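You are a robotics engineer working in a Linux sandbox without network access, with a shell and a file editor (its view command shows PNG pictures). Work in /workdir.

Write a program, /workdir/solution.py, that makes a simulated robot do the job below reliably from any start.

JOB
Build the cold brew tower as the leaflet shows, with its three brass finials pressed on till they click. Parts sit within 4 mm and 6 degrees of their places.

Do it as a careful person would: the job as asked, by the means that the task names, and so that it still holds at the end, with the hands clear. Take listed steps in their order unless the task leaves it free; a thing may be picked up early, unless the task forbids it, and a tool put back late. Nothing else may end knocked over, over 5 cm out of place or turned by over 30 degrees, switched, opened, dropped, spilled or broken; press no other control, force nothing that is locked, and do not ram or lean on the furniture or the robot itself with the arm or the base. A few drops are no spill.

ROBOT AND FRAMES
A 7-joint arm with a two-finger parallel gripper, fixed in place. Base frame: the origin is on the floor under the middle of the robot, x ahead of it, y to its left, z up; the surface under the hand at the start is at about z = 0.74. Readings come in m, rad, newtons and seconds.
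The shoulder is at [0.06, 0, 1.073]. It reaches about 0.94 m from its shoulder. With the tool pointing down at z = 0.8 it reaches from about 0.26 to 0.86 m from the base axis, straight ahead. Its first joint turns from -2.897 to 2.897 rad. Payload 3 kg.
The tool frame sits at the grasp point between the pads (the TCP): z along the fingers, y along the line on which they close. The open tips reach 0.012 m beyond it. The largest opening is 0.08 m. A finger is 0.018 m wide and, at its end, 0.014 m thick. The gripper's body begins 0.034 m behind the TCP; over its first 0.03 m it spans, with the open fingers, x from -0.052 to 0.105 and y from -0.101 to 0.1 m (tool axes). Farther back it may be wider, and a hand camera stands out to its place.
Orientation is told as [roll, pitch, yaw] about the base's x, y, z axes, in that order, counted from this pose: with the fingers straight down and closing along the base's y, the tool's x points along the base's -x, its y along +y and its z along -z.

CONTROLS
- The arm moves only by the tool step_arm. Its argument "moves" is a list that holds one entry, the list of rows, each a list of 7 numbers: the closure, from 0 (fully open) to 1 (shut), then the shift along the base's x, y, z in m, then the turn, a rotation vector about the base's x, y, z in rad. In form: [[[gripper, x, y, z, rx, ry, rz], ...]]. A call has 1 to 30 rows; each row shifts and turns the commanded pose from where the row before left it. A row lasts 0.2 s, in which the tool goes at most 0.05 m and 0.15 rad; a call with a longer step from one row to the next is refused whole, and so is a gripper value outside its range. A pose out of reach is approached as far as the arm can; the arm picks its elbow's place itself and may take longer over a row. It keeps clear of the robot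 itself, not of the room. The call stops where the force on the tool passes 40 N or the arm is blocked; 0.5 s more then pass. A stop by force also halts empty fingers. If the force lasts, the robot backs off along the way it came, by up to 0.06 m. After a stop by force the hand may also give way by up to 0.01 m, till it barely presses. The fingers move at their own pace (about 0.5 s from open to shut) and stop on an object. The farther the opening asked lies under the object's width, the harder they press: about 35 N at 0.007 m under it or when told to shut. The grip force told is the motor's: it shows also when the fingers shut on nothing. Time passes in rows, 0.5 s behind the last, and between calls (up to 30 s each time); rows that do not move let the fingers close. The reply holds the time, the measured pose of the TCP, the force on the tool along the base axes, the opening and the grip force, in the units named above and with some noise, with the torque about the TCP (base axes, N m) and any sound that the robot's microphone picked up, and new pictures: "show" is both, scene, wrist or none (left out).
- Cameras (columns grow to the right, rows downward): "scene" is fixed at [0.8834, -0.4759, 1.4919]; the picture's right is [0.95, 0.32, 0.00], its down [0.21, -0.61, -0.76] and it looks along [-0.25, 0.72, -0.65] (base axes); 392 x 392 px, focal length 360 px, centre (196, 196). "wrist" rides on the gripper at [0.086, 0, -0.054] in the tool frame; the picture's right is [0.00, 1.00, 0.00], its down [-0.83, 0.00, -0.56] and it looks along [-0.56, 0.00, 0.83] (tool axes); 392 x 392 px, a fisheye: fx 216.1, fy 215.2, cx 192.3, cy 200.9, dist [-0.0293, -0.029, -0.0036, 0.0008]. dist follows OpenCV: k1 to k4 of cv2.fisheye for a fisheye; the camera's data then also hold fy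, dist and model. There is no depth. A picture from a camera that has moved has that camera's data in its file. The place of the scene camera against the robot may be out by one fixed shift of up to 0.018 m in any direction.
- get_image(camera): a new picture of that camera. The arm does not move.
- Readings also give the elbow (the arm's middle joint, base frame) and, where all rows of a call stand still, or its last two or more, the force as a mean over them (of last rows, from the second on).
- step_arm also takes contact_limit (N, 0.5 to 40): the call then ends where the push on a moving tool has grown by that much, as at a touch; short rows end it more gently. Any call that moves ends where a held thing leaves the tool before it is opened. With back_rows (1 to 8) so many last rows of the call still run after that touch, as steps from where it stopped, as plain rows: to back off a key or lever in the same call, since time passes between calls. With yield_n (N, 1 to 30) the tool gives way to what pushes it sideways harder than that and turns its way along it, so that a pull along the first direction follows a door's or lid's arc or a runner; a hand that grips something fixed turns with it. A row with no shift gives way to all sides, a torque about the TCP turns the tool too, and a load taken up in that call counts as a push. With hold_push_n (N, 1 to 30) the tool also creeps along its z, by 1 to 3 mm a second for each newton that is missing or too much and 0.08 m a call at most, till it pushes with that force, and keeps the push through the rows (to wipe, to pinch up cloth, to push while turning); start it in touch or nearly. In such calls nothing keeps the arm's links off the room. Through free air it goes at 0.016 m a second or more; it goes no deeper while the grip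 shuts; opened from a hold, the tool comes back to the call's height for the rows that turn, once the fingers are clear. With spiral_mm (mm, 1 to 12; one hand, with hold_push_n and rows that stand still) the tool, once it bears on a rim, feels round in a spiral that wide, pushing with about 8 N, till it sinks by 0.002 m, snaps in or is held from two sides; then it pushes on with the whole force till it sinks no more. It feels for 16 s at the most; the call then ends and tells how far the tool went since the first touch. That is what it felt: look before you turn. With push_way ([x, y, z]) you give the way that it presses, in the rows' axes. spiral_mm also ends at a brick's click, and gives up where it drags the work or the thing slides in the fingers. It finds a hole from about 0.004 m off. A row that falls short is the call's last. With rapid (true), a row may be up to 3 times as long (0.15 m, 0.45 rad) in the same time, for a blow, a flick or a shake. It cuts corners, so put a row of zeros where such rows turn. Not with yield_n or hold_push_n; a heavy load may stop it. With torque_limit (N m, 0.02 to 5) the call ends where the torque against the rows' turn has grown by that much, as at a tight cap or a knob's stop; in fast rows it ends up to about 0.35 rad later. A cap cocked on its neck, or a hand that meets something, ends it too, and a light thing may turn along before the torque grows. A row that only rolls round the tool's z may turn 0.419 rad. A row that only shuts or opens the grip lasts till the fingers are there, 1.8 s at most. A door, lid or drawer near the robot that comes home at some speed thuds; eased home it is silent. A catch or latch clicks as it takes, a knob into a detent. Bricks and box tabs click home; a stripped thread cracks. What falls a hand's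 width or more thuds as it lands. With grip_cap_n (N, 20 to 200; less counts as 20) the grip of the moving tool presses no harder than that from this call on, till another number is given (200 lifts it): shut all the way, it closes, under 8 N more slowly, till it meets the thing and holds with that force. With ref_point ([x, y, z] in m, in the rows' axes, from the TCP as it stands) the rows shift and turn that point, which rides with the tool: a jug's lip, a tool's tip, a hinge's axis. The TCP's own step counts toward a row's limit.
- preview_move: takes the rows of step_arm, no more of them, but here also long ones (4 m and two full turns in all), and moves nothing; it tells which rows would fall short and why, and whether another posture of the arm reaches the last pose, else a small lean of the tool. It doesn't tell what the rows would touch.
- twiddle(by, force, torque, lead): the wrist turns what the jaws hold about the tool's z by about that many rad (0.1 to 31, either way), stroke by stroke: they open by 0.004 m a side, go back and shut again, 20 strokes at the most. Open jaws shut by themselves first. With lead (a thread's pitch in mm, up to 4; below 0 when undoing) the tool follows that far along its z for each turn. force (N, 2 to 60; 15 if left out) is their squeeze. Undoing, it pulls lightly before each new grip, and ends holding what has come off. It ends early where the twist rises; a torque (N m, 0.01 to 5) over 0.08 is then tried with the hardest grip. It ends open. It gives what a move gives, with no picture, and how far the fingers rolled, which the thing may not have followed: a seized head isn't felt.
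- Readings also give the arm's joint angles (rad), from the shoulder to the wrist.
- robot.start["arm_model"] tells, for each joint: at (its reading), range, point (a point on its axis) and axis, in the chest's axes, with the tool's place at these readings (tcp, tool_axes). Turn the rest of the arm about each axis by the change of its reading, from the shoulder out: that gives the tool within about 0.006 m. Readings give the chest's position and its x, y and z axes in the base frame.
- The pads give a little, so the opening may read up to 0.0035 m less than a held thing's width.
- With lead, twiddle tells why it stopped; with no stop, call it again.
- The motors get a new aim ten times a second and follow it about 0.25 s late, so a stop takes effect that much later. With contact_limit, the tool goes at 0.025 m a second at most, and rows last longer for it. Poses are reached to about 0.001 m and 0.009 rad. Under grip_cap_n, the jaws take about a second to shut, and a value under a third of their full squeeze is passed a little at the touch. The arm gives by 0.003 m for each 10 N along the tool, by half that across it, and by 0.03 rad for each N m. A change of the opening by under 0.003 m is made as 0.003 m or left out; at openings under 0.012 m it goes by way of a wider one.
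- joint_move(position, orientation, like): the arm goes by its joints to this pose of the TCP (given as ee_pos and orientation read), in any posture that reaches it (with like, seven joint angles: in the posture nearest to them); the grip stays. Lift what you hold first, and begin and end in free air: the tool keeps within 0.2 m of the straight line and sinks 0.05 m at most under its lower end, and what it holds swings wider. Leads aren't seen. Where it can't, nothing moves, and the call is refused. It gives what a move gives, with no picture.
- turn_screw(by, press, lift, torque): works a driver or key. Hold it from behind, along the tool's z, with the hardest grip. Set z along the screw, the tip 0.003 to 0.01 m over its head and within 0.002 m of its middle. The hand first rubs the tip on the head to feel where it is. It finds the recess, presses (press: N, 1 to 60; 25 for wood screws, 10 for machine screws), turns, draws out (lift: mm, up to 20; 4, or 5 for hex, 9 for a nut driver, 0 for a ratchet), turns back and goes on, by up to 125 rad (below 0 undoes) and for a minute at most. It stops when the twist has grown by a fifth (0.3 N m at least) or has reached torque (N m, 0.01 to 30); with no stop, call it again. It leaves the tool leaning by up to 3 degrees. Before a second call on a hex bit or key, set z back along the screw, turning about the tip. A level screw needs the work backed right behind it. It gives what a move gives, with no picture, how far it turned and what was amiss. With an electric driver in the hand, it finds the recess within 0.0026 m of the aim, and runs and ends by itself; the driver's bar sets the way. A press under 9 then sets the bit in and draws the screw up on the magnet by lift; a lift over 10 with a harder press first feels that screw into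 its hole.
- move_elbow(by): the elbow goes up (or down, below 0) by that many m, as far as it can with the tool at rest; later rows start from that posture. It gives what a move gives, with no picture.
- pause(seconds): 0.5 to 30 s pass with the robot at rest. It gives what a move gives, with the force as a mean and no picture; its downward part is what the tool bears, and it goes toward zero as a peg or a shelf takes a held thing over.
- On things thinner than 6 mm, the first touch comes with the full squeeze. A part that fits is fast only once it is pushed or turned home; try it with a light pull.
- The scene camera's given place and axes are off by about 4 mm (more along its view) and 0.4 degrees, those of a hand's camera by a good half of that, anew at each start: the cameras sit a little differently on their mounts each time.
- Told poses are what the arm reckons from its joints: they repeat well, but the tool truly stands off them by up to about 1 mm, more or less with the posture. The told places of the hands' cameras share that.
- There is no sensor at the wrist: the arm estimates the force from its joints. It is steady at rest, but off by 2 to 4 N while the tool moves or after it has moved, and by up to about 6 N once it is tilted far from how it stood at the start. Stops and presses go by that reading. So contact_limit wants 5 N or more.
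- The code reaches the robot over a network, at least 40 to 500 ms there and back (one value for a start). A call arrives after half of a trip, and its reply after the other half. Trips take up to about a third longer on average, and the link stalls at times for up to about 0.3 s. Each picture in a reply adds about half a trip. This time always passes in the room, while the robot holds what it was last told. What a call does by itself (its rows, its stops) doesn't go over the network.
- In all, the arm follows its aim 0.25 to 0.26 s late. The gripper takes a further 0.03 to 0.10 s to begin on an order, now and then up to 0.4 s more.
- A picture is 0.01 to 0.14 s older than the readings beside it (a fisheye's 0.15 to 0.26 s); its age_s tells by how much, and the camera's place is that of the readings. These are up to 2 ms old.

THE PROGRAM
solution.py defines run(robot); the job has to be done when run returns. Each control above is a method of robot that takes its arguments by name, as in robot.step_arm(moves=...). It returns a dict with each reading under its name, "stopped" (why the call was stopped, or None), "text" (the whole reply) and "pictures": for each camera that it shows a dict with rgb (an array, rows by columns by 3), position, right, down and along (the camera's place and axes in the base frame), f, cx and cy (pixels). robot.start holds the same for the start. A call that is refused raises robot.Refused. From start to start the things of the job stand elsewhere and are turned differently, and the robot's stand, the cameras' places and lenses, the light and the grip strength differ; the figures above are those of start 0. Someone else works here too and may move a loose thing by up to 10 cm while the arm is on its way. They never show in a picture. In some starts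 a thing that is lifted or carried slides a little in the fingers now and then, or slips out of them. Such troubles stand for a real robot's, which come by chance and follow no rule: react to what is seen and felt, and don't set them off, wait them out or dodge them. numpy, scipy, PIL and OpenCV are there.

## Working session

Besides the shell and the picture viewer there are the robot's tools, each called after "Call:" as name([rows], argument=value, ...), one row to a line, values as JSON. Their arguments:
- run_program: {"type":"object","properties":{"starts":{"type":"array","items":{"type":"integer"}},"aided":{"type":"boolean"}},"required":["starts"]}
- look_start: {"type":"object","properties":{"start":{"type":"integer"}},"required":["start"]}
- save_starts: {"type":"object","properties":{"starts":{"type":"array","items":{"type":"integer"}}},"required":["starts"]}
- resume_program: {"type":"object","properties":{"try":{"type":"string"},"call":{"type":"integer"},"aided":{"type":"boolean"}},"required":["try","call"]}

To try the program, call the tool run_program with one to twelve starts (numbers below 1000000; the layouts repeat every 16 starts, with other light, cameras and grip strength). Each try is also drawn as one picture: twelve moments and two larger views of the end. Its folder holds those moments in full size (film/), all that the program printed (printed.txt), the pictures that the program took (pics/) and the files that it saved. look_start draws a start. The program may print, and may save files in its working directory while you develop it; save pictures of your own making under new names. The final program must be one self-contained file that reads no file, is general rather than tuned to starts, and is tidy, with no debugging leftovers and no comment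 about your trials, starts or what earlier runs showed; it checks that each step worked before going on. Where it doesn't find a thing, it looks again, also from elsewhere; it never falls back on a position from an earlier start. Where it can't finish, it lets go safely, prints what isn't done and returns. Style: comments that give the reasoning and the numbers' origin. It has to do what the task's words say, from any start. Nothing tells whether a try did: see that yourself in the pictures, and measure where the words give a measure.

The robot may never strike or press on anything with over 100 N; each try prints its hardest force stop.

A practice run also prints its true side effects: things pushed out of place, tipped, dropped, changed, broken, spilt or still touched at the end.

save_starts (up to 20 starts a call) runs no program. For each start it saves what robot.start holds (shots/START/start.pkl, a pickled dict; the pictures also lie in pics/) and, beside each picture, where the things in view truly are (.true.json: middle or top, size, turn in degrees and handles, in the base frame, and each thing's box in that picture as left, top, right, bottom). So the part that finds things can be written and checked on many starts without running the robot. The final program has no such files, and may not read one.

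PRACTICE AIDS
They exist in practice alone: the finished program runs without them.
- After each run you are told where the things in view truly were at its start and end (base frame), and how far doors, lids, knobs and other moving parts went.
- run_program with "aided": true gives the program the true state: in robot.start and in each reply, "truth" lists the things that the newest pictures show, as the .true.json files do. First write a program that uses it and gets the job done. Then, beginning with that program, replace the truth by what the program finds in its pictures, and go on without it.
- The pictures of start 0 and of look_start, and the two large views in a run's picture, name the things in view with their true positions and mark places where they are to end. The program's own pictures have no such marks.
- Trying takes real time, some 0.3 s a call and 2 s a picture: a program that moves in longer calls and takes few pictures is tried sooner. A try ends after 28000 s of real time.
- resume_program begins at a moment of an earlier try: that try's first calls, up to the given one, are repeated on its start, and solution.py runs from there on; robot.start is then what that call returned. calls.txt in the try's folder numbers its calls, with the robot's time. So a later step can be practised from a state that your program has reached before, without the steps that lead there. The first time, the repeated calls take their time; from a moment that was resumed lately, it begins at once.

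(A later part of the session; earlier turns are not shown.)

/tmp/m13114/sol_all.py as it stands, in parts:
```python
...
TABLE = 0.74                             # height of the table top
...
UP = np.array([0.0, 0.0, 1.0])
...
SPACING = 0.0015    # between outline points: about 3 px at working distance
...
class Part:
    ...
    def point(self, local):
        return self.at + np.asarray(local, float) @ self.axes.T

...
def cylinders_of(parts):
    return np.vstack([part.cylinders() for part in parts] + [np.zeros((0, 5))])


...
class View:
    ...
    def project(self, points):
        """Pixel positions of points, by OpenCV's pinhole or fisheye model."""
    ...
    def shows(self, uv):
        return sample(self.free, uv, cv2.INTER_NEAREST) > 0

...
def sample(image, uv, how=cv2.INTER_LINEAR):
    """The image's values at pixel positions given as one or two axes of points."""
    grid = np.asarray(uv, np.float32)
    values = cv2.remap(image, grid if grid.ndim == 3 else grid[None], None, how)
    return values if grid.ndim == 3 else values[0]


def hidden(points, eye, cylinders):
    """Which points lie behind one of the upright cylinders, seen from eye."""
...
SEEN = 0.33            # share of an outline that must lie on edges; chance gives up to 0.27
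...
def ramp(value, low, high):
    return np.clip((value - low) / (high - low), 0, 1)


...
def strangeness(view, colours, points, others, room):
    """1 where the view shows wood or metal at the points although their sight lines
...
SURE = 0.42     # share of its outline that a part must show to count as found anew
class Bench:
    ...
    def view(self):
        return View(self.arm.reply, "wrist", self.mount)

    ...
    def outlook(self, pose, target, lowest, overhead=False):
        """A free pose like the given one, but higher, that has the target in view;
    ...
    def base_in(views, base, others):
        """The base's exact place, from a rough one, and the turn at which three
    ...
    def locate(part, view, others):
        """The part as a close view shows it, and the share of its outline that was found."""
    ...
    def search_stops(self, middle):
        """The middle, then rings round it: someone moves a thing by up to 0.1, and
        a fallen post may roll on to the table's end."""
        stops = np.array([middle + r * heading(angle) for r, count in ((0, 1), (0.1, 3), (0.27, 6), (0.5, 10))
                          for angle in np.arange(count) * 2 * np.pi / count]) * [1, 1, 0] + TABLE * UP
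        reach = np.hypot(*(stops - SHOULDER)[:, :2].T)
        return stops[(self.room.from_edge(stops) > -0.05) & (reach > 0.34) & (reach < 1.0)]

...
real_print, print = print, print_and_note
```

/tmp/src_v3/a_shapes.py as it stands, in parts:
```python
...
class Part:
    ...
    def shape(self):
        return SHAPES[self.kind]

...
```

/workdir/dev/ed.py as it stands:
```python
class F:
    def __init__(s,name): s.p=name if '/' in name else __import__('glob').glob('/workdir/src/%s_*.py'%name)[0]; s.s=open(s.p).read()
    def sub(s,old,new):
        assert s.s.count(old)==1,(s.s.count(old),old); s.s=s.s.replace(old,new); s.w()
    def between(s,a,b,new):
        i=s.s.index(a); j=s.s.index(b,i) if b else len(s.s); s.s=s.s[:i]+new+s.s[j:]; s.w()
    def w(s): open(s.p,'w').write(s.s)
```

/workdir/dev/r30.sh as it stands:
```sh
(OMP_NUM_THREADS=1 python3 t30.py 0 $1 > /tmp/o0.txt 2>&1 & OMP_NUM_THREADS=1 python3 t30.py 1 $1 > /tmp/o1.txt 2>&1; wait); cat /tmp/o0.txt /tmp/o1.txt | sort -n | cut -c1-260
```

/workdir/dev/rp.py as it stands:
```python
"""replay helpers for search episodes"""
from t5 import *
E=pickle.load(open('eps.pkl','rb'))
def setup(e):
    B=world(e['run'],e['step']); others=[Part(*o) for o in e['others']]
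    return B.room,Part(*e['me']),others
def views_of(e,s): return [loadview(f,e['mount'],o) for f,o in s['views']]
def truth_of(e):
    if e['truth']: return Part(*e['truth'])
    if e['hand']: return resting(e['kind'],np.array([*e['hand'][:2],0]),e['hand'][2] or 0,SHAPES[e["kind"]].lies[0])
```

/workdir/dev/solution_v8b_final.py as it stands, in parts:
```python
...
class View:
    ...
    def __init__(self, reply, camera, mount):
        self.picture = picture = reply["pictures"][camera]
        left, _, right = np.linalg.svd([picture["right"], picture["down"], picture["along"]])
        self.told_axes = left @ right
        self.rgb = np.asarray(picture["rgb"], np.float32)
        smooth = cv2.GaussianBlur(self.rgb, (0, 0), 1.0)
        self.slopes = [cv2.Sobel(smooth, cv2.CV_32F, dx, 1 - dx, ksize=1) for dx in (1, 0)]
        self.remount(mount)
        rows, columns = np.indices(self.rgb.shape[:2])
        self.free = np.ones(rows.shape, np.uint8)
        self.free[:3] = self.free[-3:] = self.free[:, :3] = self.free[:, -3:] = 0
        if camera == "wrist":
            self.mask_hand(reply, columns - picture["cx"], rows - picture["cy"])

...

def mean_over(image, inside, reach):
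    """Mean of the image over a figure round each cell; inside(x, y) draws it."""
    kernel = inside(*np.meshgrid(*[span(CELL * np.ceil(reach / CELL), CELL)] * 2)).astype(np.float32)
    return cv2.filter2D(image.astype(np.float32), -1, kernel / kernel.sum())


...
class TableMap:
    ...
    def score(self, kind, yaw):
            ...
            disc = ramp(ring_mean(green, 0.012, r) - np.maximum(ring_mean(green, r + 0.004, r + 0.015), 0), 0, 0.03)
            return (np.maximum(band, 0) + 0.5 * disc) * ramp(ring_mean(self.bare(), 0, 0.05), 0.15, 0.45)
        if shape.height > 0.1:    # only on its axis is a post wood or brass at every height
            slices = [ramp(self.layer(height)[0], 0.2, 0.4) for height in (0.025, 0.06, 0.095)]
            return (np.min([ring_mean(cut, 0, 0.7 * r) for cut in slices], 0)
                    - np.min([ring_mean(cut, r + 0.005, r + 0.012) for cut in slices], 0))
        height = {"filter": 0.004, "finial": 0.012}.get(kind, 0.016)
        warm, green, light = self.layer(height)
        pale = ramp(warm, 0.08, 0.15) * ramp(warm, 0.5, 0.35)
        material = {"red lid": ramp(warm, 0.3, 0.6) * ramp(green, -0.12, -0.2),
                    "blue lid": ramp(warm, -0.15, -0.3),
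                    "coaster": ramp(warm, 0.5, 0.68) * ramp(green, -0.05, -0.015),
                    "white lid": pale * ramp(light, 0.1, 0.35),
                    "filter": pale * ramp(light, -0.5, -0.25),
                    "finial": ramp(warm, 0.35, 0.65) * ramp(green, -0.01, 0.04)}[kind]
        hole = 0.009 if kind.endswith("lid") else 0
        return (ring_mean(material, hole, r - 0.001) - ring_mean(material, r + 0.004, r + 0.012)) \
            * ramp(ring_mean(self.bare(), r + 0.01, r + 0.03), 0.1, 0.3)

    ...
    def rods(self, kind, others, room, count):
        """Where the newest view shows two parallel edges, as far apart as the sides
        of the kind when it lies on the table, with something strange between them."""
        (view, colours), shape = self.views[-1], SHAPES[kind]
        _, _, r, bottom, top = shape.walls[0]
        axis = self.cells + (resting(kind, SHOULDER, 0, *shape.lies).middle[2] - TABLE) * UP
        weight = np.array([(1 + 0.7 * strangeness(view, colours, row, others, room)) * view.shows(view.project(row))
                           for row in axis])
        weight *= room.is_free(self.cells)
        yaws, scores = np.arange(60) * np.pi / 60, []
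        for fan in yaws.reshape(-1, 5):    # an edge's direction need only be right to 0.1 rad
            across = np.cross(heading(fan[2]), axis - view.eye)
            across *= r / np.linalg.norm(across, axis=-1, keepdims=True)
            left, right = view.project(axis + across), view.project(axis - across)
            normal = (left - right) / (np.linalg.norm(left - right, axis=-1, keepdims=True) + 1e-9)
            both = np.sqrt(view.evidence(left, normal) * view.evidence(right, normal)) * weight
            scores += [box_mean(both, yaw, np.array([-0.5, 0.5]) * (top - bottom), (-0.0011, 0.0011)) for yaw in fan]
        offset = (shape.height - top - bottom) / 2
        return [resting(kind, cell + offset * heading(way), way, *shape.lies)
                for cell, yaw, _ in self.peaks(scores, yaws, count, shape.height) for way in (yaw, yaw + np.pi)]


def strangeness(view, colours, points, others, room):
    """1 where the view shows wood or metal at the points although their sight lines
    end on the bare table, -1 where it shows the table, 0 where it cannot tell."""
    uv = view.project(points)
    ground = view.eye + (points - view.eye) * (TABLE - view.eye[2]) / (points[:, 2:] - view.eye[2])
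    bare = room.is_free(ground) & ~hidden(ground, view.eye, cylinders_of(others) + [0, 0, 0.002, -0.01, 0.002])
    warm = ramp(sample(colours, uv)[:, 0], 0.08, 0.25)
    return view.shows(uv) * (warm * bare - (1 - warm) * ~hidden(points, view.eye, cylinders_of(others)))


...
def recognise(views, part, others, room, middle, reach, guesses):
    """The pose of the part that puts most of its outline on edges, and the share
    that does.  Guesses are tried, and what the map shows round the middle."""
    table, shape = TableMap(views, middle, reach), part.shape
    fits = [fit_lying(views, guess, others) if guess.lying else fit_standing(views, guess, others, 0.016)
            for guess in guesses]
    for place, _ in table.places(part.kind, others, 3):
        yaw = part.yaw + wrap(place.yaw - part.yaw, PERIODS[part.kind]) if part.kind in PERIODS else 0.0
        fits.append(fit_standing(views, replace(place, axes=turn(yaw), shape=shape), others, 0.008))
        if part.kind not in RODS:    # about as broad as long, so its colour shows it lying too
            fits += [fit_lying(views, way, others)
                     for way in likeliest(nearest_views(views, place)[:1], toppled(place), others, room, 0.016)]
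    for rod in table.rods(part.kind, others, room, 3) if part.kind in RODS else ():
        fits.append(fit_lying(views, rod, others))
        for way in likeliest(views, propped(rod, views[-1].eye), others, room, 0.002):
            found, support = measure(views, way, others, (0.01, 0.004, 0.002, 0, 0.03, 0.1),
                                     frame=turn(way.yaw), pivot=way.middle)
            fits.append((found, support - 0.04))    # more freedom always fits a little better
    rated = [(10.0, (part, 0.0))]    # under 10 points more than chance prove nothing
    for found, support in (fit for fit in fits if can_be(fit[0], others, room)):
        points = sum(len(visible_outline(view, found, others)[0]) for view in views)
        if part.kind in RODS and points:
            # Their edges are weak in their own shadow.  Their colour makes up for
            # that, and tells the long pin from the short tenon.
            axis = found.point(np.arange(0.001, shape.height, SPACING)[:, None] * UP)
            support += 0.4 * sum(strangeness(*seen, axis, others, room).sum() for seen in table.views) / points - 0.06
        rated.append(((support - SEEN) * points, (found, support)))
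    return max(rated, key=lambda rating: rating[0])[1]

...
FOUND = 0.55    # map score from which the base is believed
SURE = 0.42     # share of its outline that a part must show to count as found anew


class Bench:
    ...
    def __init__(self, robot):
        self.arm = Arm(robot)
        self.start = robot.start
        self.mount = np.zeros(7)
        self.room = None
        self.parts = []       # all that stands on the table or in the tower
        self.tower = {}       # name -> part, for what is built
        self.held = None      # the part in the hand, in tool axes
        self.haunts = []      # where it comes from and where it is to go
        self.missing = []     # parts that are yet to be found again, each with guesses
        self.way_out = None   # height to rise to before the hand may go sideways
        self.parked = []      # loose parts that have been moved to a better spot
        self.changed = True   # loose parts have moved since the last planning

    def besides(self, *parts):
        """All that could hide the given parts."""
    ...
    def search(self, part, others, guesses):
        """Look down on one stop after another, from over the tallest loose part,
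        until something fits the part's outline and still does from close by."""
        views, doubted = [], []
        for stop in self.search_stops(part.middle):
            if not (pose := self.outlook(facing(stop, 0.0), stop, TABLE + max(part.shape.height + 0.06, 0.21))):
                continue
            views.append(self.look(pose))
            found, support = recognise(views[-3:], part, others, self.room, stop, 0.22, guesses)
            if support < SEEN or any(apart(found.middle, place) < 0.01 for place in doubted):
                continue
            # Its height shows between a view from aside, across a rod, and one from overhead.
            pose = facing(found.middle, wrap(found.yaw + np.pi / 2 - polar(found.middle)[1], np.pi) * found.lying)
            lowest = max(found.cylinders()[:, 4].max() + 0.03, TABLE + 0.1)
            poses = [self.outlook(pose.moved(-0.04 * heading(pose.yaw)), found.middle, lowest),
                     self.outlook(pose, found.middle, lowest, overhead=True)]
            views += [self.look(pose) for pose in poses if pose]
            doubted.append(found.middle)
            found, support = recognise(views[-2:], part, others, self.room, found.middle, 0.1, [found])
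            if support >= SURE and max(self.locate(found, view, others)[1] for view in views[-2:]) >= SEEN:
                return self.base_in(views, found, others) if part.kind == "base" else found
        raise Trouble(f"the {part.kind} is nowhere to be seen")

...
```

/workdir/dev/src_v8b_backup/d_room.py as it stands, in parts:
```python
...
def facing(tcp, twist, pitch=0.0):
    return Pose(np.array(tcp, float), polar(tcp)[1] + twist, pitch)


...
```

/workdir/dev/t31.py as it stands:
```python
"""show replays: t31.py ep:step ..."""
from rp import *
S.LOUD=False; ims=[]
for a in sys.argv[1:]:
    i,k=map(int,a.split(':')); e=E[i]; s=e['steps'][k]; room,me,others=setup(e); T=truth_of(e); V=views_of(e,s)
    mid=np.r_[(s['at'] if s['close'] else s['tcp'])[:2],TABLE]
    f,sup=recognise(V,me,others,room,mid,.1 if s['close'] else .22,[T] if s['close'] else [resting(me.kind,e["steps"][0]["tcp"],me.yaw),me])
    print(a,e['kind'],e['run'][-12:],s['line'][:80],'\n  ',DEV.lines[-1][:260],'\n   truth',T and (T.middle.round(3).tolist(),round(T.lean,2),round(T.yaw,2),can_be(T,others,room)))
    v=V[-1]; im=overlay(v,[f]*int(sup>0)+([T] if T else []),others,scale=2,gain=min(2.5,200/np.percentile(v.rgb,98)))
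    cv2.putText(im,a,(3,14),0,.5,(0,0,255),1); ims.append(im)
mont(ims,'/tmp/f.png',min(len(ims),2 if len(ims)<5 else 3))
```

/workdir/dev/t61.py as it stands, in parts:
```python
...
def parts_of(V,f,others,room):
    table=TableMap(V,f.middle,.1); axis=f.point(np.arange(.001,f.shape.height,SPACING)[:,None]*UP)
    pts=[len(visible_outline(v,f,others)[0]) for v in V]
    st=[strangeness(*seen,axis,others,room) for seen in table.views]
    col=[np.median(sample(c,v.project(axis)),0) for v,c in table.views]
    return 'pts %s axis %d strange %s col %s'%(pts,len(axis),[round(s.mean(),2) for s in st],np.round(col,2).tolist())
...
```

```bash
cd /workdir/dev && cat > e61.py <<'EOF'
from ed import F
f=F('c')
f.sub('''def mean_over(image, inside, reach):''','''def pale(warm):
    """Steel and white plastic are 0.17 to 0.25 warmer than the table; wood and brass 0.5 or more."""
    return ramp(warm, 0.08, 0.15) * ramp(warm, 0.5, 0.35)


def mean_over(image, inside, reach):''')
f.sub('''        pale = ramp(warm, 0.08, 0.15) * ramp(warm, 0.5, 0.35)
''','')
f.sub('"white lid": pale * ramp','"white lid": pale(warm) * ramp')
f.sub('"filter": pale * ramp','"filter": pale(warm) * ramp')
f.sub('''(1 + 0.7 * strangeness(view, colours, row, others, room)) * view.shows(view.project(row))
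                           for row in axis])''','''(1 + 0.7 * strangeness(view, colours, kind, row, others, room))
                           * view.shows(view.project(row)) for row in axis])''')
f.sub('''def strangeness(view, colours, points, others, room):
    """1 where the view shows wood or metal at the points although their sight lines
    end on the bare table, -1 where it shows the table, 0 where it cannot tell."""''','''def strangeness(view, colours, kind, points, others, room):
    """1 where the view shows the rod's material at the points although their sight lines
    end on the bare table, -1 where it shows something else, 0 where it cannot tell."""''')
f.sub('''    warm = ramp(sample(colours, uv)[:, 0], 0.08, 0.25)
    return view.shows(uv) * (warm * bare - (1 - warm) * ~hidden(points, view.eye, cylinders_of(others)))''','''    warm = sample(colours, uv)[:, 0]
    alike = pale(warm) if kind == "filter" else ramp(warm, 0.08, 0.25)
    return view.shows(uv) * (alike * bare - (1 - alike) * ~hidden(points, view.eye, cylinders_of(others)))''')
f.sub('''            # that, and tells the long pin from the short tenon.
            axis = found.point(np.arange(0.001, shape.height, SPACING)[:, None] * UP)
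            support += 0.4 * sum(strangeness(*seen, axis, others, room).sum() for seen in table.views) / points - 0.06
''','''            # that, and tells the long pin from the short tenon.  The filter's disc
            # doubles its outline, so its stem counts twice to keep the same weight.
            axis = found.point(np.arange(0.001, shape.height, SPACING)[:, None] * UP)
            colour = sum(strangeness(*seen, part.kind, axis, others, room).sum() for seen in table.views)
            support += 0.4 * (1 + (part.kind == "filter")) * colour / points - 0.06
''')
EOF
python3 e61.py && python3 - <<'EOF'
import pickle
E=pickle.load(open('/workdir/dev/eps.pkl','rb'))
print(','.join(str(i) for i,e in enumerate(E) if e['kind']=='filter'))
EOF
sed -i 's/strangeness(\*seen,axis/strangeness(*seen,f.kind,axis/' t61.py; OMP_NUM_THREADS=1 python3 t61.py | grep -E "filter|^134" | sed -E 's/col \[\[.*\]\]//; s/np.float32//g'
```

```text
10,31,59,66,72,77,85,90,96,106,118,126,137,141,156,175
10 filter l0.00 sup 0.74 pts [177, 93] axis 53 strange [(-0.08), (1.0)]  loc [0.56 0.84]
31 filter l0.00 sup 0.87 pts [177, 93] axis 53 strange [(0.26), (1.0)]  loc [0.64 0.87]
59 filter l0.00 sup 0.66 pts [177, 177] axis 53 strange [(-0.11), (-0.5)]  loc [0.81 0.77]
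66 filter l0.00 sup 0.97 pts [177, 93] axis 53 strange [(0.23), (1.0)]  loc [0.79 0.92]
72 filter l0.00 sup 0.93 pts [178, 93] axis 53 strange [(0.04), (1.0)]  loc [0.76 0.92]
85 filter l0.00 sup 0.96 pts [178, 93] axis 53 strange [(0.29), (1.0)]  loc [0.75 0.92]
96 filter l0.00 sup 0.89 pts [178, 93] axis 53 strange [(0.03), (1.0)]  loc [0.73 0.94]
106 filter l0.00 sup 0.84 pts [177, 179] axis 53 strange [(-0.11), (1.0)]  loc [0.68 0.91]
118 filter l0.00 sup 0.83 pts [177, 93] axis 53 strange [(0.08), (1.0)]  loc [0.62 0.91]
126 filter l0.00 sup 1.07 pts [177, 93] axis 53 strange [(0.85), (1.0)]  loc [0.78 0.95]
137 filter l0.00 sup 0.84 pts [178, 93] axis 53 strange [(-0.26), (1.0)]  loc [0.71 0.93]
141 filter l0.00 sup 1.02 pts [176, 93] axis 53 strange [(0.81), (1.0)]  loc [0.74 0.93]
156 filter l1.76 sup 0.62 pts [198, 209] axis 53 strange [(0.95), (0.92)]  loc [0.51 0.5 ]
175 filter l0.00 sup 0.86 pts [177, 97] axis 53 strange [(-0.29), (1.0)]  loc [0.75 0.91]
134 sup 0.57 pts [211, 210] axis 53 strange [(0.99), (1.0)]  loc [0.39 0.44]
134 sup 0.50 pts [211, 210] axis 53 strange [(1.0), (1.0)]  loc [0.37 0.47]
134 sup 0.55 pts [212, 209] axis 53 strange [(0.96), (1.0)]  loc [0.41 0.47]
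```

```bash
cd /workdir/dev && cat > e62.py <<'EOF'
from ed import F
f=F('g')
f.sub('''        self.changed = True   # loose parts have moved since the last planning
''','''        self.changed = True   # loose parts have moved since the last planning
        self.in_vain = 0      # searches in a row that found nothing
''')
f.sub('''        until something fits the part's outline and still does from close by."""
        views, doubted = [], []
        for stop in self.search_stops(part.middle):
            if not (pose := self.outlook(facing(stop, 0.0), stop, TABLE + max(part.shape.height + 0.06, 0.21))):
''','''        until something fits the part's outline and still does from close by.  After a
        search in vain, the next looks from another side and makes do with a little less."""
        views, doubted = [], []
        twist, enough = SIDES[self.in_vain % 4], max(SURE - 0.02 * self.in_vain, SEEN)
        for stop in self.search_stops(part.middle):
            if not (pose := self.outlook(facing(stop, twist), stop, TABLE + max(part.shape.height + 0.06, 0.21))):
''')
f.sub('''            if support >= SURE and max(self.locate(found, view, others)[1] for view in views[-2:]) >= SEEN:
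                return self.base_in(views, found, others) if part.kind == "base" else found
''','''            if support >= enough and max(self.locate(found, view, others)[1] for view in views[-2:]) >= SEEN:
                self.in_vain = 0
                return self.base_in(views, found, others) if part.kind == "base" else found
        self.in_vain += 1
''')
f.sub('''SURE = 0.42     # share of its outline that a part must show to count as found anew
''','''SURE = 0.42     # share of its outline that a part must show to count as found anew
SIDES = (0.0, np.pi, np.pi / 2, -np.pi / 2)    # twists that put the camera on each side of the fingers
''')
EOF
python3 e62.py; sh r30.sh 10,31,59,66,72,77,85,90,96,106,118,126,137,141,156,175; grep -n "def facing" -A8 ../src/*.py; grep -n "def route" -A45 ../src/d_room.py
```

```text
10 start44 filter  +0.49 C+0.74 2.5s
31 start58 filter  +0.70 C+0.87 2.0s
59 tart201 filter  +0.62 C+0.66 2.2s
66 tart202 filter  +0.56 C+0.97 2.2s
72 tart203 filter  +0.58 C+0.93 2.3s
77 tart204 filter lying +0.51(0.749 0.281 l1.76 y0.62) 2.0s
85 tart206 filter  +0.55 C+0.96 2.4s
90 tart207 filter lying +0.55(0.737 0.360 l1.76 y0.61) 2.4s
96 tart209 filter  +0.72 C+0.89 2.2s
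106 tart210 filter  +0.62 C+0.84 2.3s
118 tart213 filter  +0.65 C+0.83 2.0s
126 tart214 filter  +0.61 C+1.06 2.4s
137 start85 filter  +0.54 C+0.84 2.0s
141 start88 filter  +0.56 C+1.03 2.4s
156 start94 filter lying +0.50 +0.53 MISS +0.53 . FALSE0.63(0.498 0.621 l1.76 y2.13) . 3.3s
175 tart127 filter  +0.63 C+0.85 2.3s
../src/d_room.py:104:def facing(tcp, twist, pitch=0.0):
../src/d_room.py-105-    return Pose(np.array(tcp, float), polar(tcp)[1] + twist, pitch)
../src/d_room.py-106-
../src/d_room.py-107-
../src/d_room.py-108-def box_points(x, y, z, step=0.007):
../src/d_room.py-109-    """Points on the faces of a box, as balls of no size."""
../src/d_room.py-110-    axes = [np.linspace(*limits, int(np.ceil(abs(limits[1] - limits[0]) / step)) + 1) for limits in (x, y, z)]
../src/d_room.py-111-    grid = np.stack(np.meshgrid(*axes, [0.0], indexing="ij"), -1)[:, :, :, 0]
../src/d_room.py-112-    skin = np.ones(grid.shape[:3], bool)
234:    def route(self, start, goal, balls, cylinders):
235-        """Legs of poses from start to goal: up, across and down, as low as is
236-        safe, and bowed toward the robot if the tower is in the way."""
237-        ends = [(pose, min(self.clearance(pose, balls, cylinders), 0.02)) for pose in (start, goal)]
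238-
239-        def spare(pose, slack):
240-            # 25 mm are wanted in passing; near the ends, what the ends allow.
241-            wanted = min([0.025 + self.caution]
242-                         + [gap - 0.002 + 0.3 * (apart(pose.tcp, end.tcp) + 0.1 * abs(wrap(pose.yaw - end.yaw)))
243-                            for end, gap in ends])
244-            return self.clearance(pose, balls, cylinders, slack) - wanted
245-
246-        lowest, best = max(start.tcp[2], goal.tcp[2]), (-np.inf, None)
247-        far = apart(start.tcp, goal.tcp) > 0.11
248-        slacks = SWAY, DRIFT if far or abs(start.twist - goal.twist) > 0.3 else SWAY, SWAY
249-        if far:
250-            lowest = max(lowest, passing_height(start, balls), passing_height(goal, balls))
251-        options = product(np.arange(lowest, max(lowest, 1.25) + 0.01, 0.025), (0, 0.12, 0.3))    # the tower ends at 1.1
252-        for height, bow in sorted(options, key=lambda option: option[0] + 0.6 * option[1]):
253-            high = start.at_height(height), goal.at_height(height)
254-            legs = [sweep(start, high[0]), sweep(*high, bow), sweep(high[1], goal)]
255-            worst = np.inf
256-            for pose, slack in ((pose, slack) for leg, slack in zip(legs, slacks) for pose in leg):
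257-                worst = min(worst, spare(pose, slack))
258-                if worst < best[0]:
259-                    break
260-            if worst >= 0:
261-                return legs
262-            best = max(best, (worst, legs), key=lambda b: b[0])
263-        if best[0] < -0.012:
264-            raise Trouble("no clear way for the hand")
265-        return best[1]
266-
267-
268-def passing_height(pose, balls):
269-    """Loose parts may be moved unseen, so long ways lead over the tallest (0.08)."""
270-    return TABLE + 0.09 - (balls[:, :3] @ pose.axes[2]).min()
271-
272-
273-def sweep(start, goal, bow=0.0):
274-    """Poses round the shoulder from start to goal, 2.5 cm or 0.1 rad apart."""
275-    first, last = (np.array([*polar(end.tcp), end.tcp[2], end.twist, end.pitch, end.roll]) for end in (start, goal))
276-    change = np.abs(last - first)
277-    length = np.linalg.norm(change[:3] * [1, max(first[0], last[0]), 1]) + 2 * bow
278-    count = int(np.ceil(max(length / 0.025, (change[1] + change[3:].sum()) / 0.1) - 1e-6))
279-    poses = []
```

```bash
cd /workdir/dev && python3 - <<'EOF'
import pickle
E=pickle.load(open('eps.pkl','rb'))
for k,s in enumerate(E[156]['steps']): print(k,s['close'],s['line'][:110])
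EOF
OMP_NUM_THREADS=1 python3 t31.py 156:0 156:3 156:6 156:7 156:8 156:9 | cut -c1-250
```

```text
0 False   628 again filter [0.375 0.459 0.752] lean 1.76 sup 0.48
1 True   642 again close filter [0.541 0.311 0.806] lean 0.00 yaw 0.44 sup 0.00
2 False   649 again filter [0.541 0.311 0.806] lean 0.00 sup 0.00
3 False   658 again filter [0.408 0.563 0.773] lean 1.16 sup 0.37
4 True   672 again close filter [0.541 0.311 0.806] lean 0.00 yaw 0.44 sup 0.00
5 False   681 again filter [0.541 0.311 0.806] lean 0.00 sup 0.00
6 False   689 again filter [0.541 0.311 0.806] lean 0.00 sup 0.00
7 False   698 again filter [0.541 0.311 0.806] lean 0.00 sup 0.00
8 False   706 again filter [0.541 0.311 0.806] lean 0.00 sup 0.00
9 False   713 again filter [0.55  0.306 0.806] lean 0.00 sup 0.54
10 True   727 again close filter [0.541 0.311 0.806] lean 0.00 yaw 0.44 sup 0.00
11 False   736 again filter [0.541 0.311 0.806] lean 0.00 sup 0.00
12 False   745 again filter [0.62  0.224 0.751] lean 1.76 sup 0.38
13 True   758 again close filter [0.619 0.224 0.751] lean 1.76 yaw -0.83 sup 0.44
156:0 filter /038_start94   628 again filter [0.375 0.459 0.752] lean 1.76 sup 0.48 
       0   rated 34/0.50(0.617 0.221 0.751 y-0.88 l1.76) 21/0.44(0.618 0.221 0.751 y-0.88 l1.74) 14/0.49(0.375 0.459 0.752 y-1.09 l1.76) 10/0.00(0.660 0.079 0.780 y0.00 l0.00) 
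   truth ([0.619, 0.222, 0.751], np.float64(1.76), np.float64(-0.84), np.True_)
156:3 filter /038_start94   658 again filter [0.408 0.563 0.773] lean 1.16 sup 0.37 
       0   rated 10/0.00(0.660 0.079 0.780 y0.00 l0.00) -21/0.08(0.527 0.311 0.780 y-0.00 l0.00) -55/0.18(0.407 0.565 0.772 y-1.18 l1.19) -55/0.19(0.407 0.564 0.773 y-1.19 l1.17) 
   truth ([0.619, 0.222, 0.751], np.float64(1.76), np.float64(-0.84), np.True_)
156:6 filter /038_start94   689 again filter [0.541 0.311 0.806] lean 0.00 sup 0.00 
       0   rated 10/0.00(0.660 0.079 0.780 y0.00 l0.00) 6/0.52(0.524 0.322 0.780 y-0.00 l0.00) -49/0.10(0.574 0.375 0.751 y1.69 l1.76) -52/0.08(0.795 0.223 0.752 y-0.72 l1.76) 
   truth ([0.619, 0.222, 0.751], np.float64(1.76), np.float64(-0.84), np.True_)
156:7 filter /038_start94   698 again filter [0.541 0.311 0.806] lean 0.00 sup 0.00 
       0   rated 39/0.63(0.498 0.621 0.752 y2.13 l1.76) 10/0.00(0.660 0.079 0.780 y0.00 l0.00) 6/0.52(0.524 0.322 0.780 y-0.00 l0.00) -2/0.32(0.496 0.624 0.751 y-0.98 l1.76) 
   truth ([0.619, 0.222, 0.751], np.float64(1.76), np.float64(-0.84), np.True_)
156:8 filter /038_start94   706 again filter [0.541 0.311 0.806] lean 0.00 sup 0.00 
       0   rated 10/0.00(0.660 0.079 0.780 y0.00 l0.00) -0/0.00(0.541 0.311 0.780 y-0.00 l0.00) -0/0.00(0.660 0.079 0.780 y-0.00 l0.00) -15/0.16(0.432 0.727 0.780 y-0.00 l0.00) 
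   truth ([0.619, 0.222, 0.751], np.float64(1.76), np.float64(-0.84), np.True_)
156:9 filter /038_start94   713 again filter [0.55  0.306 0.806] lean 0.00 sup 0.54 
       0   rated 19/0.80(0.531 0.303 0.780 y-0.00 l0.00) 10/0.00(0.660 0.079 0.780 y0.00 l0.00) -0/0.00(0.660 0.079 0.780 y-0.00 l0.00) -67/0.06(0.435 0.346 0.783 y-1.02 l1.58) 
   truth ([0.619, 0.222, 0.751], np.float64(1.76), np.float64(-0.84), np.True_)
```

View /tmp/f.png

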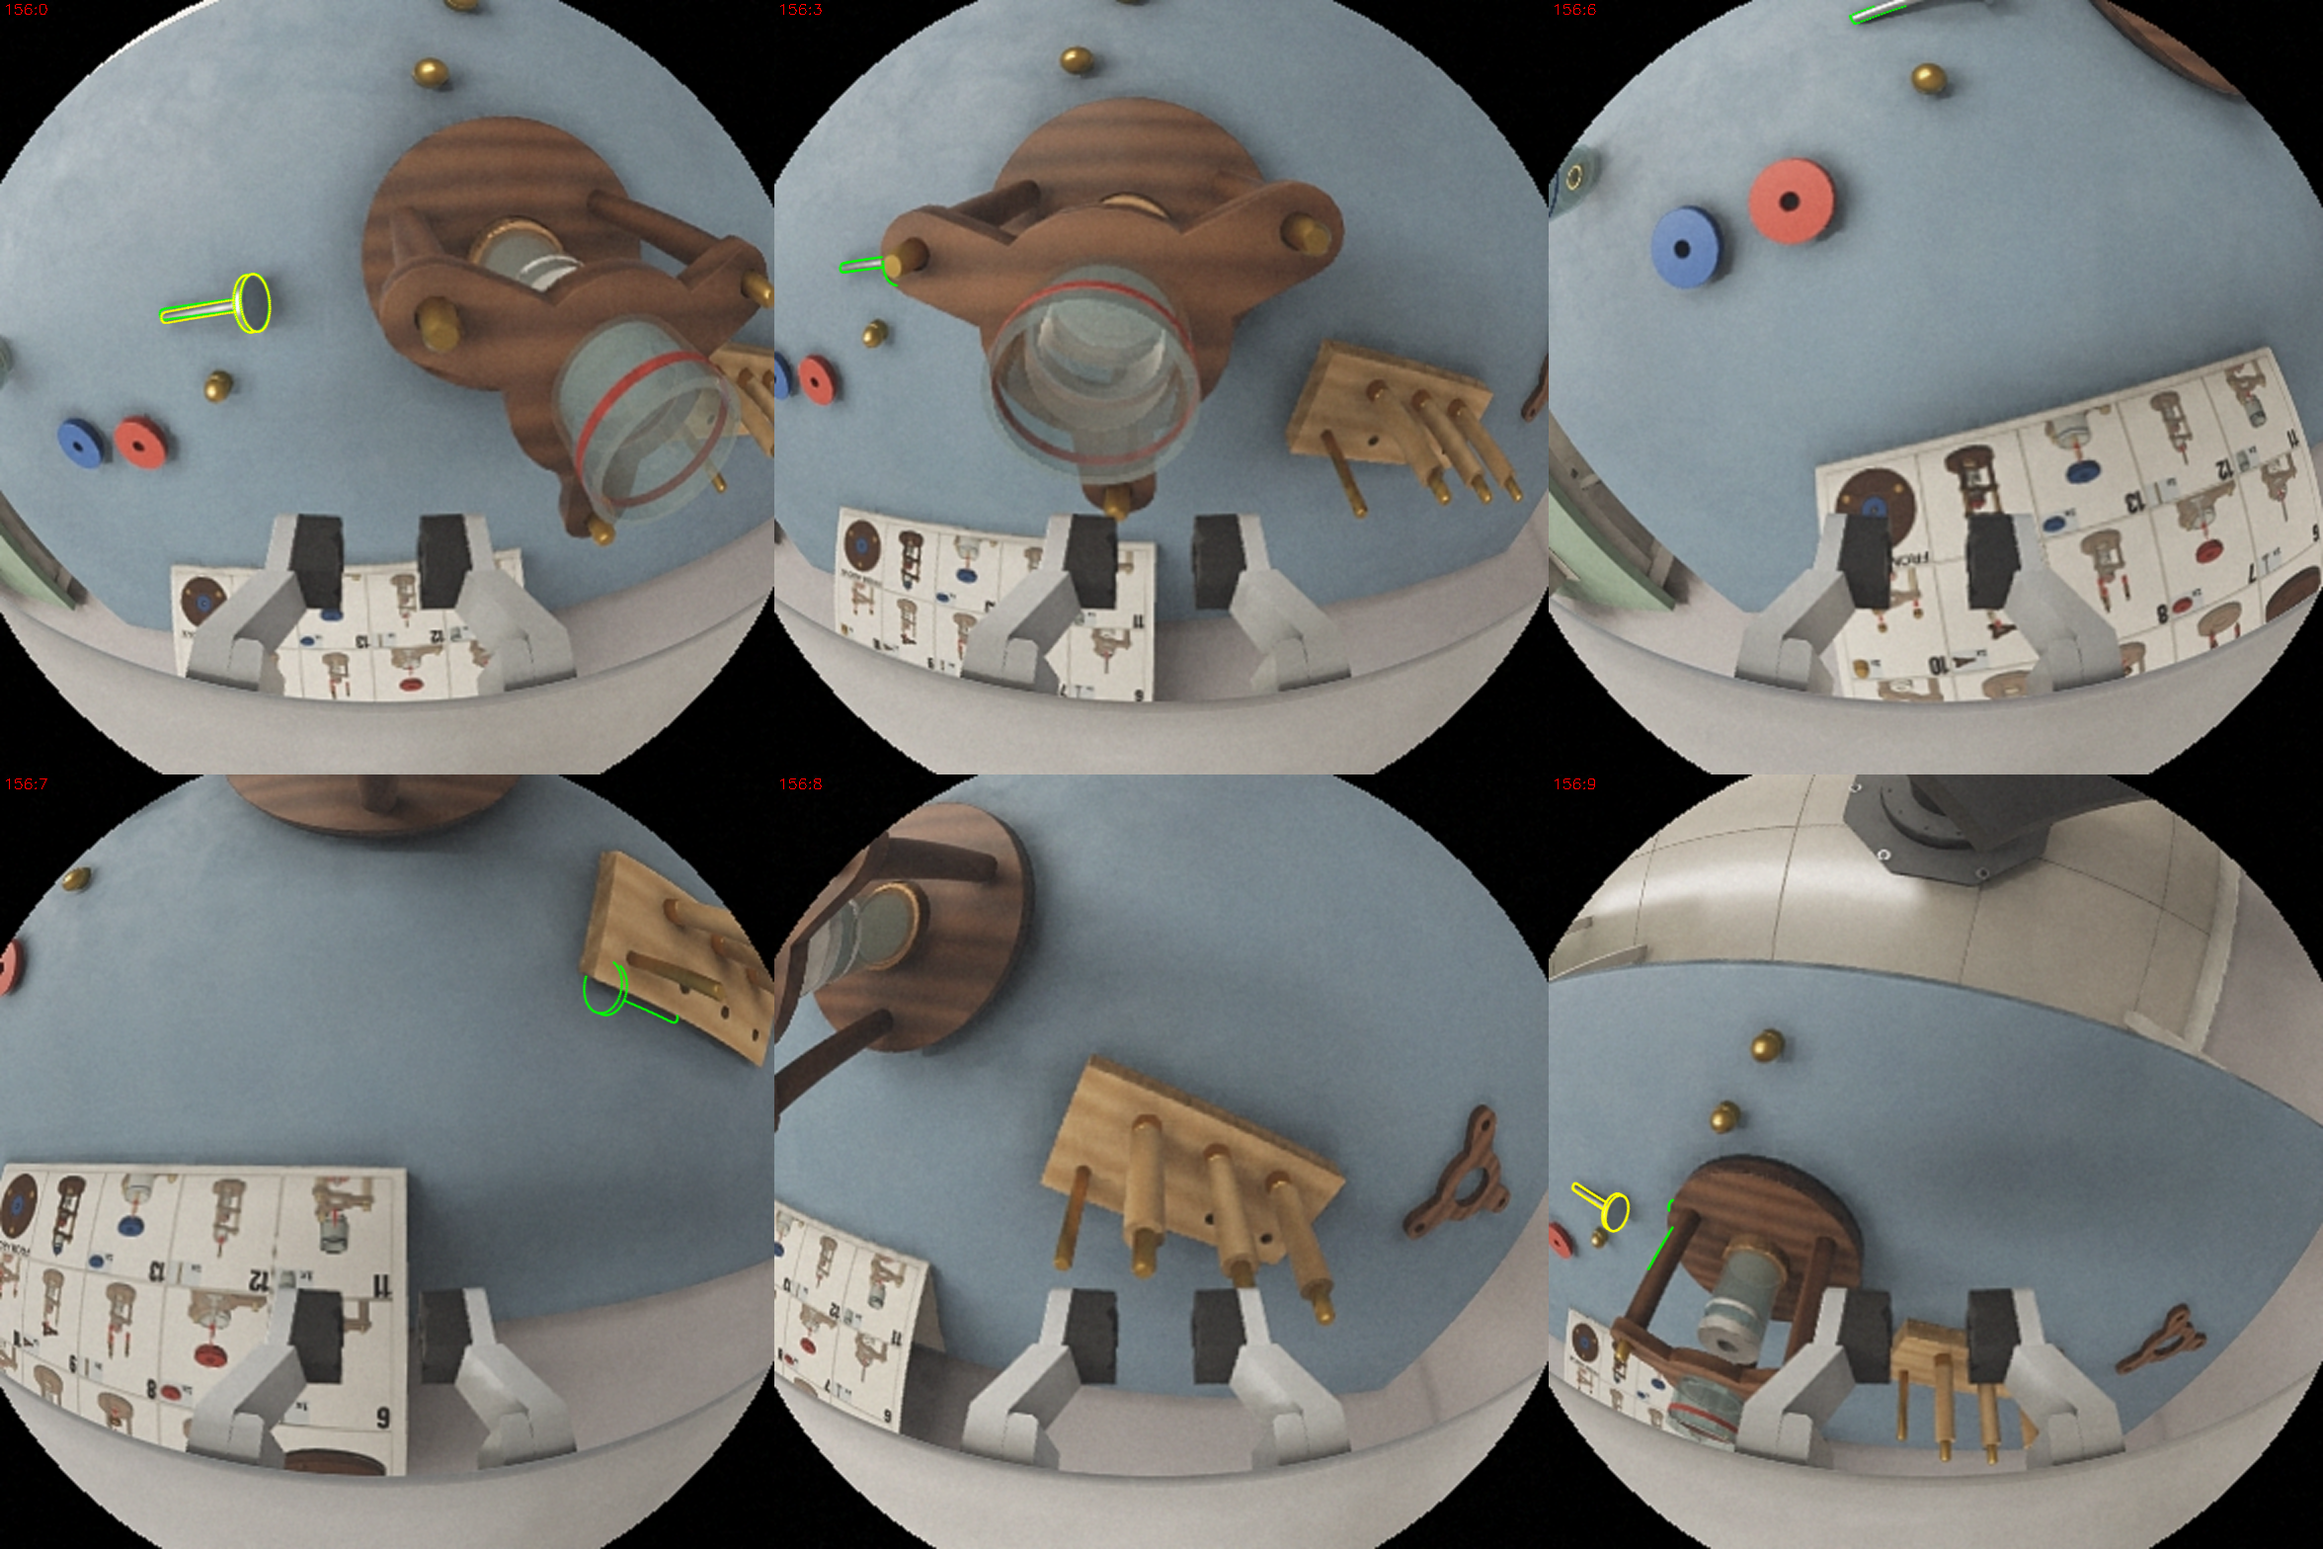

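```bash
cd /workdir/dev && cat > e63.py <<'EOF'
from ed import F
f=F('c')
f.sub('''def pale(warm):
    """Steel and white plastic are 0.17 to 0.25 warmer than the table; wood and brass 0.5 or more."""
    return ramp(warm, 0.08, 0.15) * ramp(warm, 0.5, 0.35)
''','''def pale(warm):
    """Steel and white plastic are about 0.2 warmer than the table; wood and brass 0.5 or more."""
    return ramp(warm, 0.08, 0.15) * ramp(warm, 0.5, 0.35)


def steely(warm, light):
    """Shadows beside wood are as warm as steel, but darker."""
    return pale(warm) * ramp(light, -0.5, -0.25)
''')
f.sub('"filter": pale(warm) * ramp(light, -0.5, -0.25),','"filter": steely(warm, light),')
f.sub('''    warm = sample(colours, uv)[:, 0]
    alike = pale(warm) if kind''','''    warm, _, light = sample(colours, uv).T
    alike = steely(warm, light) if kind''')
EOF
python3 e63.py; sh r30.sh 10,31,59,66,72,77,85,90,96,106,118,126,137,141,156,175;  OMP_NUM_THREADS=1 python3 t61.py | grep -E "filter l1|^134" | sed -E 's/col \[\[.*\]\]//; s/np.float32//g'; OMP_NUM_THREADS=1 python3 t60.py | tail -3
```

```text
10 start44 filter  +0.48 C+0.73 2.3s
31 start58 filter  +0.69 C+0.84 2.0s
59 tart201 filter  +0.62 C+0.56 2.3s
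66 tart202 filter  +0.56 C+0.95 2.2s
72 tart203 filter  +0.56 C+0.82 2.4s
77 tart204 filter lying +0.47(0.749 0.281 l1.76 y0.62) 1.9s
85 tart206 filter  +0.55 C+0.90 2.6s
90 tart207 filter lying +0.55(0.737 0.360 l1.76 y0.61) 2.5s
96 tart209 filter  +0.71 C+0.79 2.3s
106 tart210 filter  +0.61 C+0.75 2.2s
118 tart213 filter  +0.64 C+0.82 1.9s
126 tart214 filter  +0.61 C+0.95 2.5s
137 start85 filter  +0.54 C+0.82 1.8s
141 start88 filter  +0.56 C+1.00 2.4s
156 start94 filter lying +0.50 +0.52 MISS +0.53 . . . 3.1s
175 tart127 filter  +0.63 C+0.83 2.3s
156 filter l1.76 sup 0.61 pts [198, 209] axis 53 strange [(0.82), (0.92)]  loc [0.51 0.5 ]
134 sup 0.57 pts [211, 210] axis 53 strange [(0.99), (1.0)]  loc [0.39 0.44]
134 sup 0.50 pts [211, 210] axis 53 strange [(1.0), (1.0)]  loc [0.37 0.47]
134 sup 0.55 pts [212, 209] axis 53 strange [(0.96), (1.0)]  loc [0.41 0.47]
base [0.559, 0.354, 0.74] True; rack [0.444, 0.683, 0.74] False; beech post [0.434, 0.628, 0.764] False; beech post [0.42, 0.676, 0.764] False; beech post [0.406, 0.724, 0.764] False; needle [0.489, 0.618, 0.746] False; shelf [0.194, 0.622, 0.74] False; red lid [0.806, 0.028, 0.74] False; blue lid [0.844, 0.142, 0.74] False; water glass [0.554, 0.184, 0.74] False; finial [0.376, 0.212, 0.74] False; finial [0.304, 0.32, 0.74] False; finial [0.408, 0.292, 0.74] False; walnut post [0.58, 0.288, 0.75] True; walnut post [0.605, 0.404, 0.75] True; walnut post [0.493, 0.369, 0.75] True; coaster [0.56, 0.354, 0.762] True; carafe [0.56, 0.355, 0.774] True; white lid [0.559, 0.355, 0.84] True; shelf [0.559, 0.353, 0.886] True; grounds glass [0.56, 0.354, 0.878] True;     0   rated 52/0.60(0.606 -0.022 0.751 y-1.08 l1.76) 47/0.57(0.606 -0.022 0.751 y-1.08 l1.75) 10/0.00(0.576 0.038 0.780 y0.00 l0.00) -3/0.32(0.615 -0.032 0.752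 y1.97 l1.76)
    0   rated 101/0.57(0.607 -0.021 0.750 y-1.06 l1.76) 84/0.53(0.607 -0.020 0.750 y-1.06 l1.76) 83/0.53(0.605 -0.022 0.753 y-1.06 l1.76) 10/0.00(0.576 0.038 0.780 y0.00 l0.00)
0.5693627299202333 [np.float64(0.39896086533640623), np.float64(0.4396446094739291)]
```

```bash
cd /workdir && grep -h "^DROPS" runs/033_start200/solution.py runs/034_start208/solution.py; cat dev/build.py; grep -h "DROP" runs/033_start20*/notes.txt runs/034*/notes.txt | cut -c1-120 | awk 'NR%3==0' | head -30
```

```text
DROPS = {"walnut post 2":[(3,16)],"carafe":[(3,7)],"grounds glass":[(3,7)],"filter":[(3,7)],"water glass":[(3,7)]}
DROPS = {"coaster":[(0,22)],"white lid":[(0,22)],"lower shelf":[(0,22)],"filter":[(0,12)],"red lid":[(0,22)],"beech post 2":[(0,22)],"finial 2":[(0,22)],"needle":[(0,14)],"blue lid":[(0,22)]}
"""build.py [final] | [resume RUN "step name"] [stop "step name"]"""
import glob,sys,re,pickle
a=sys.argv
src=''.join(open(f).read() for f in sorted(glob.glob('/workdir/src/*.py')))
if 'final' in a:
    src=''.join(l.replace('#final ','') for l in src.splitlines(True) if not l.rstrip().endswith('#dev'))
    assert 'DEV' not in src
else:
    res=tuple(a[a.index('resume')+1:][:2]) if 'resume' in a else None
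    src+=open('/workdir/dev/devlog.py').read()+'RESUME, STOP_AT = %r, %r\n'%(res,a[a.index('stop')+1] if 'stop' in a else None)
    if 'drops' in a: src+='DROPS = %s\n'%a[a.index('drops')+1]
    if res: print('resume try',res[0],'call',pickle.load(open('/workdir/runs/%s/states.pkl'%res[0],'rb'))[res[1]]['calls'])
open('/workdir/solution.py','w').write(src); compile(src,'solution.py','exec'); print(len(src.splitlines()),'lines')
  490   !! DROP carafe 3 [0.793 0.073 0.909] thud 0.0
 1331   !! DROP water glass 7 [0.865 0.072 0.849] thud 0.0
  632   !! DROP grounds glass 4 [0.479 0.13  0.92 ] thud 0.0
  253   !! DROP walnut post 0 [0.47  0.471 0.854] thud 0.0
  662   !! DROP filter 7 [0.727 0.13  0.834] thud 0.0
  400   !! DROP carafe 3 [0.579 0.15  0.909] thud 0.0
  181   !! DROP walnut post 6 [0.536 0.415 0.853] thud 0.0
  232   !! DROP walnut post 5 [0.401 0.587 0.855] thud 0.0
  854   !! DROP filter 4 [0.646 0.122 0.834] None 0.0
  412   !! DROP carafe 6 [0.56  0.468 0.955] thud 0.0
  344   !! DROP coaster 3 [0.483 0.075 0.877] None 0.0
  681   !! DROP shelf 4 [0.344 0.338 0.83 ] thud 0.0
 1015   !! DROP beech post 9 [0.507 0.453 0.964] thud 0.0
 1503   !! DROP blue lid 7 [0.743 0.067 1.043] thud 0.0
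  606   !! DROP shelf 1 [0.17  0.629 0.83 ] None 0.0
  943   !! DROP beech post 1 [0.509 0.541 0.85 ] thud 0.0
  263   !! DROP coaster 0 [0.608 0.214 0.877] None 0.0
  341   !! DROP coaster 11 [0.542 0.346 0.854] thud 0.0
  731   !! DROP red lid 3 [0.575 0.122 0.879] thud 0.0
 1274   !! DROP needle 3 [0.383 0.677 0.84 ] None 0.0
  535   !! DROP shelf 1 [0.194 0.622 0.829] None 0.0
  846   !! DROP beech post 2 [0.381 0.664 0.85 ] None 0.0
 1308   !! DROP blue lid 2 [0.846 0.139 0.854] None 0.0
  497   !! DROP shelf 17 [0.507 0.327 0.95 ] None 0.0
```

```bash
cd /workdir && python3 dev/build.py drops '{"filter":[(0,12)],"beech post 1":[(0,10)],"upper shelf":[(0,12)],"finial 3":[(0,10)],"needle":[(0,10)]}'
```

```text
2515 lines
```

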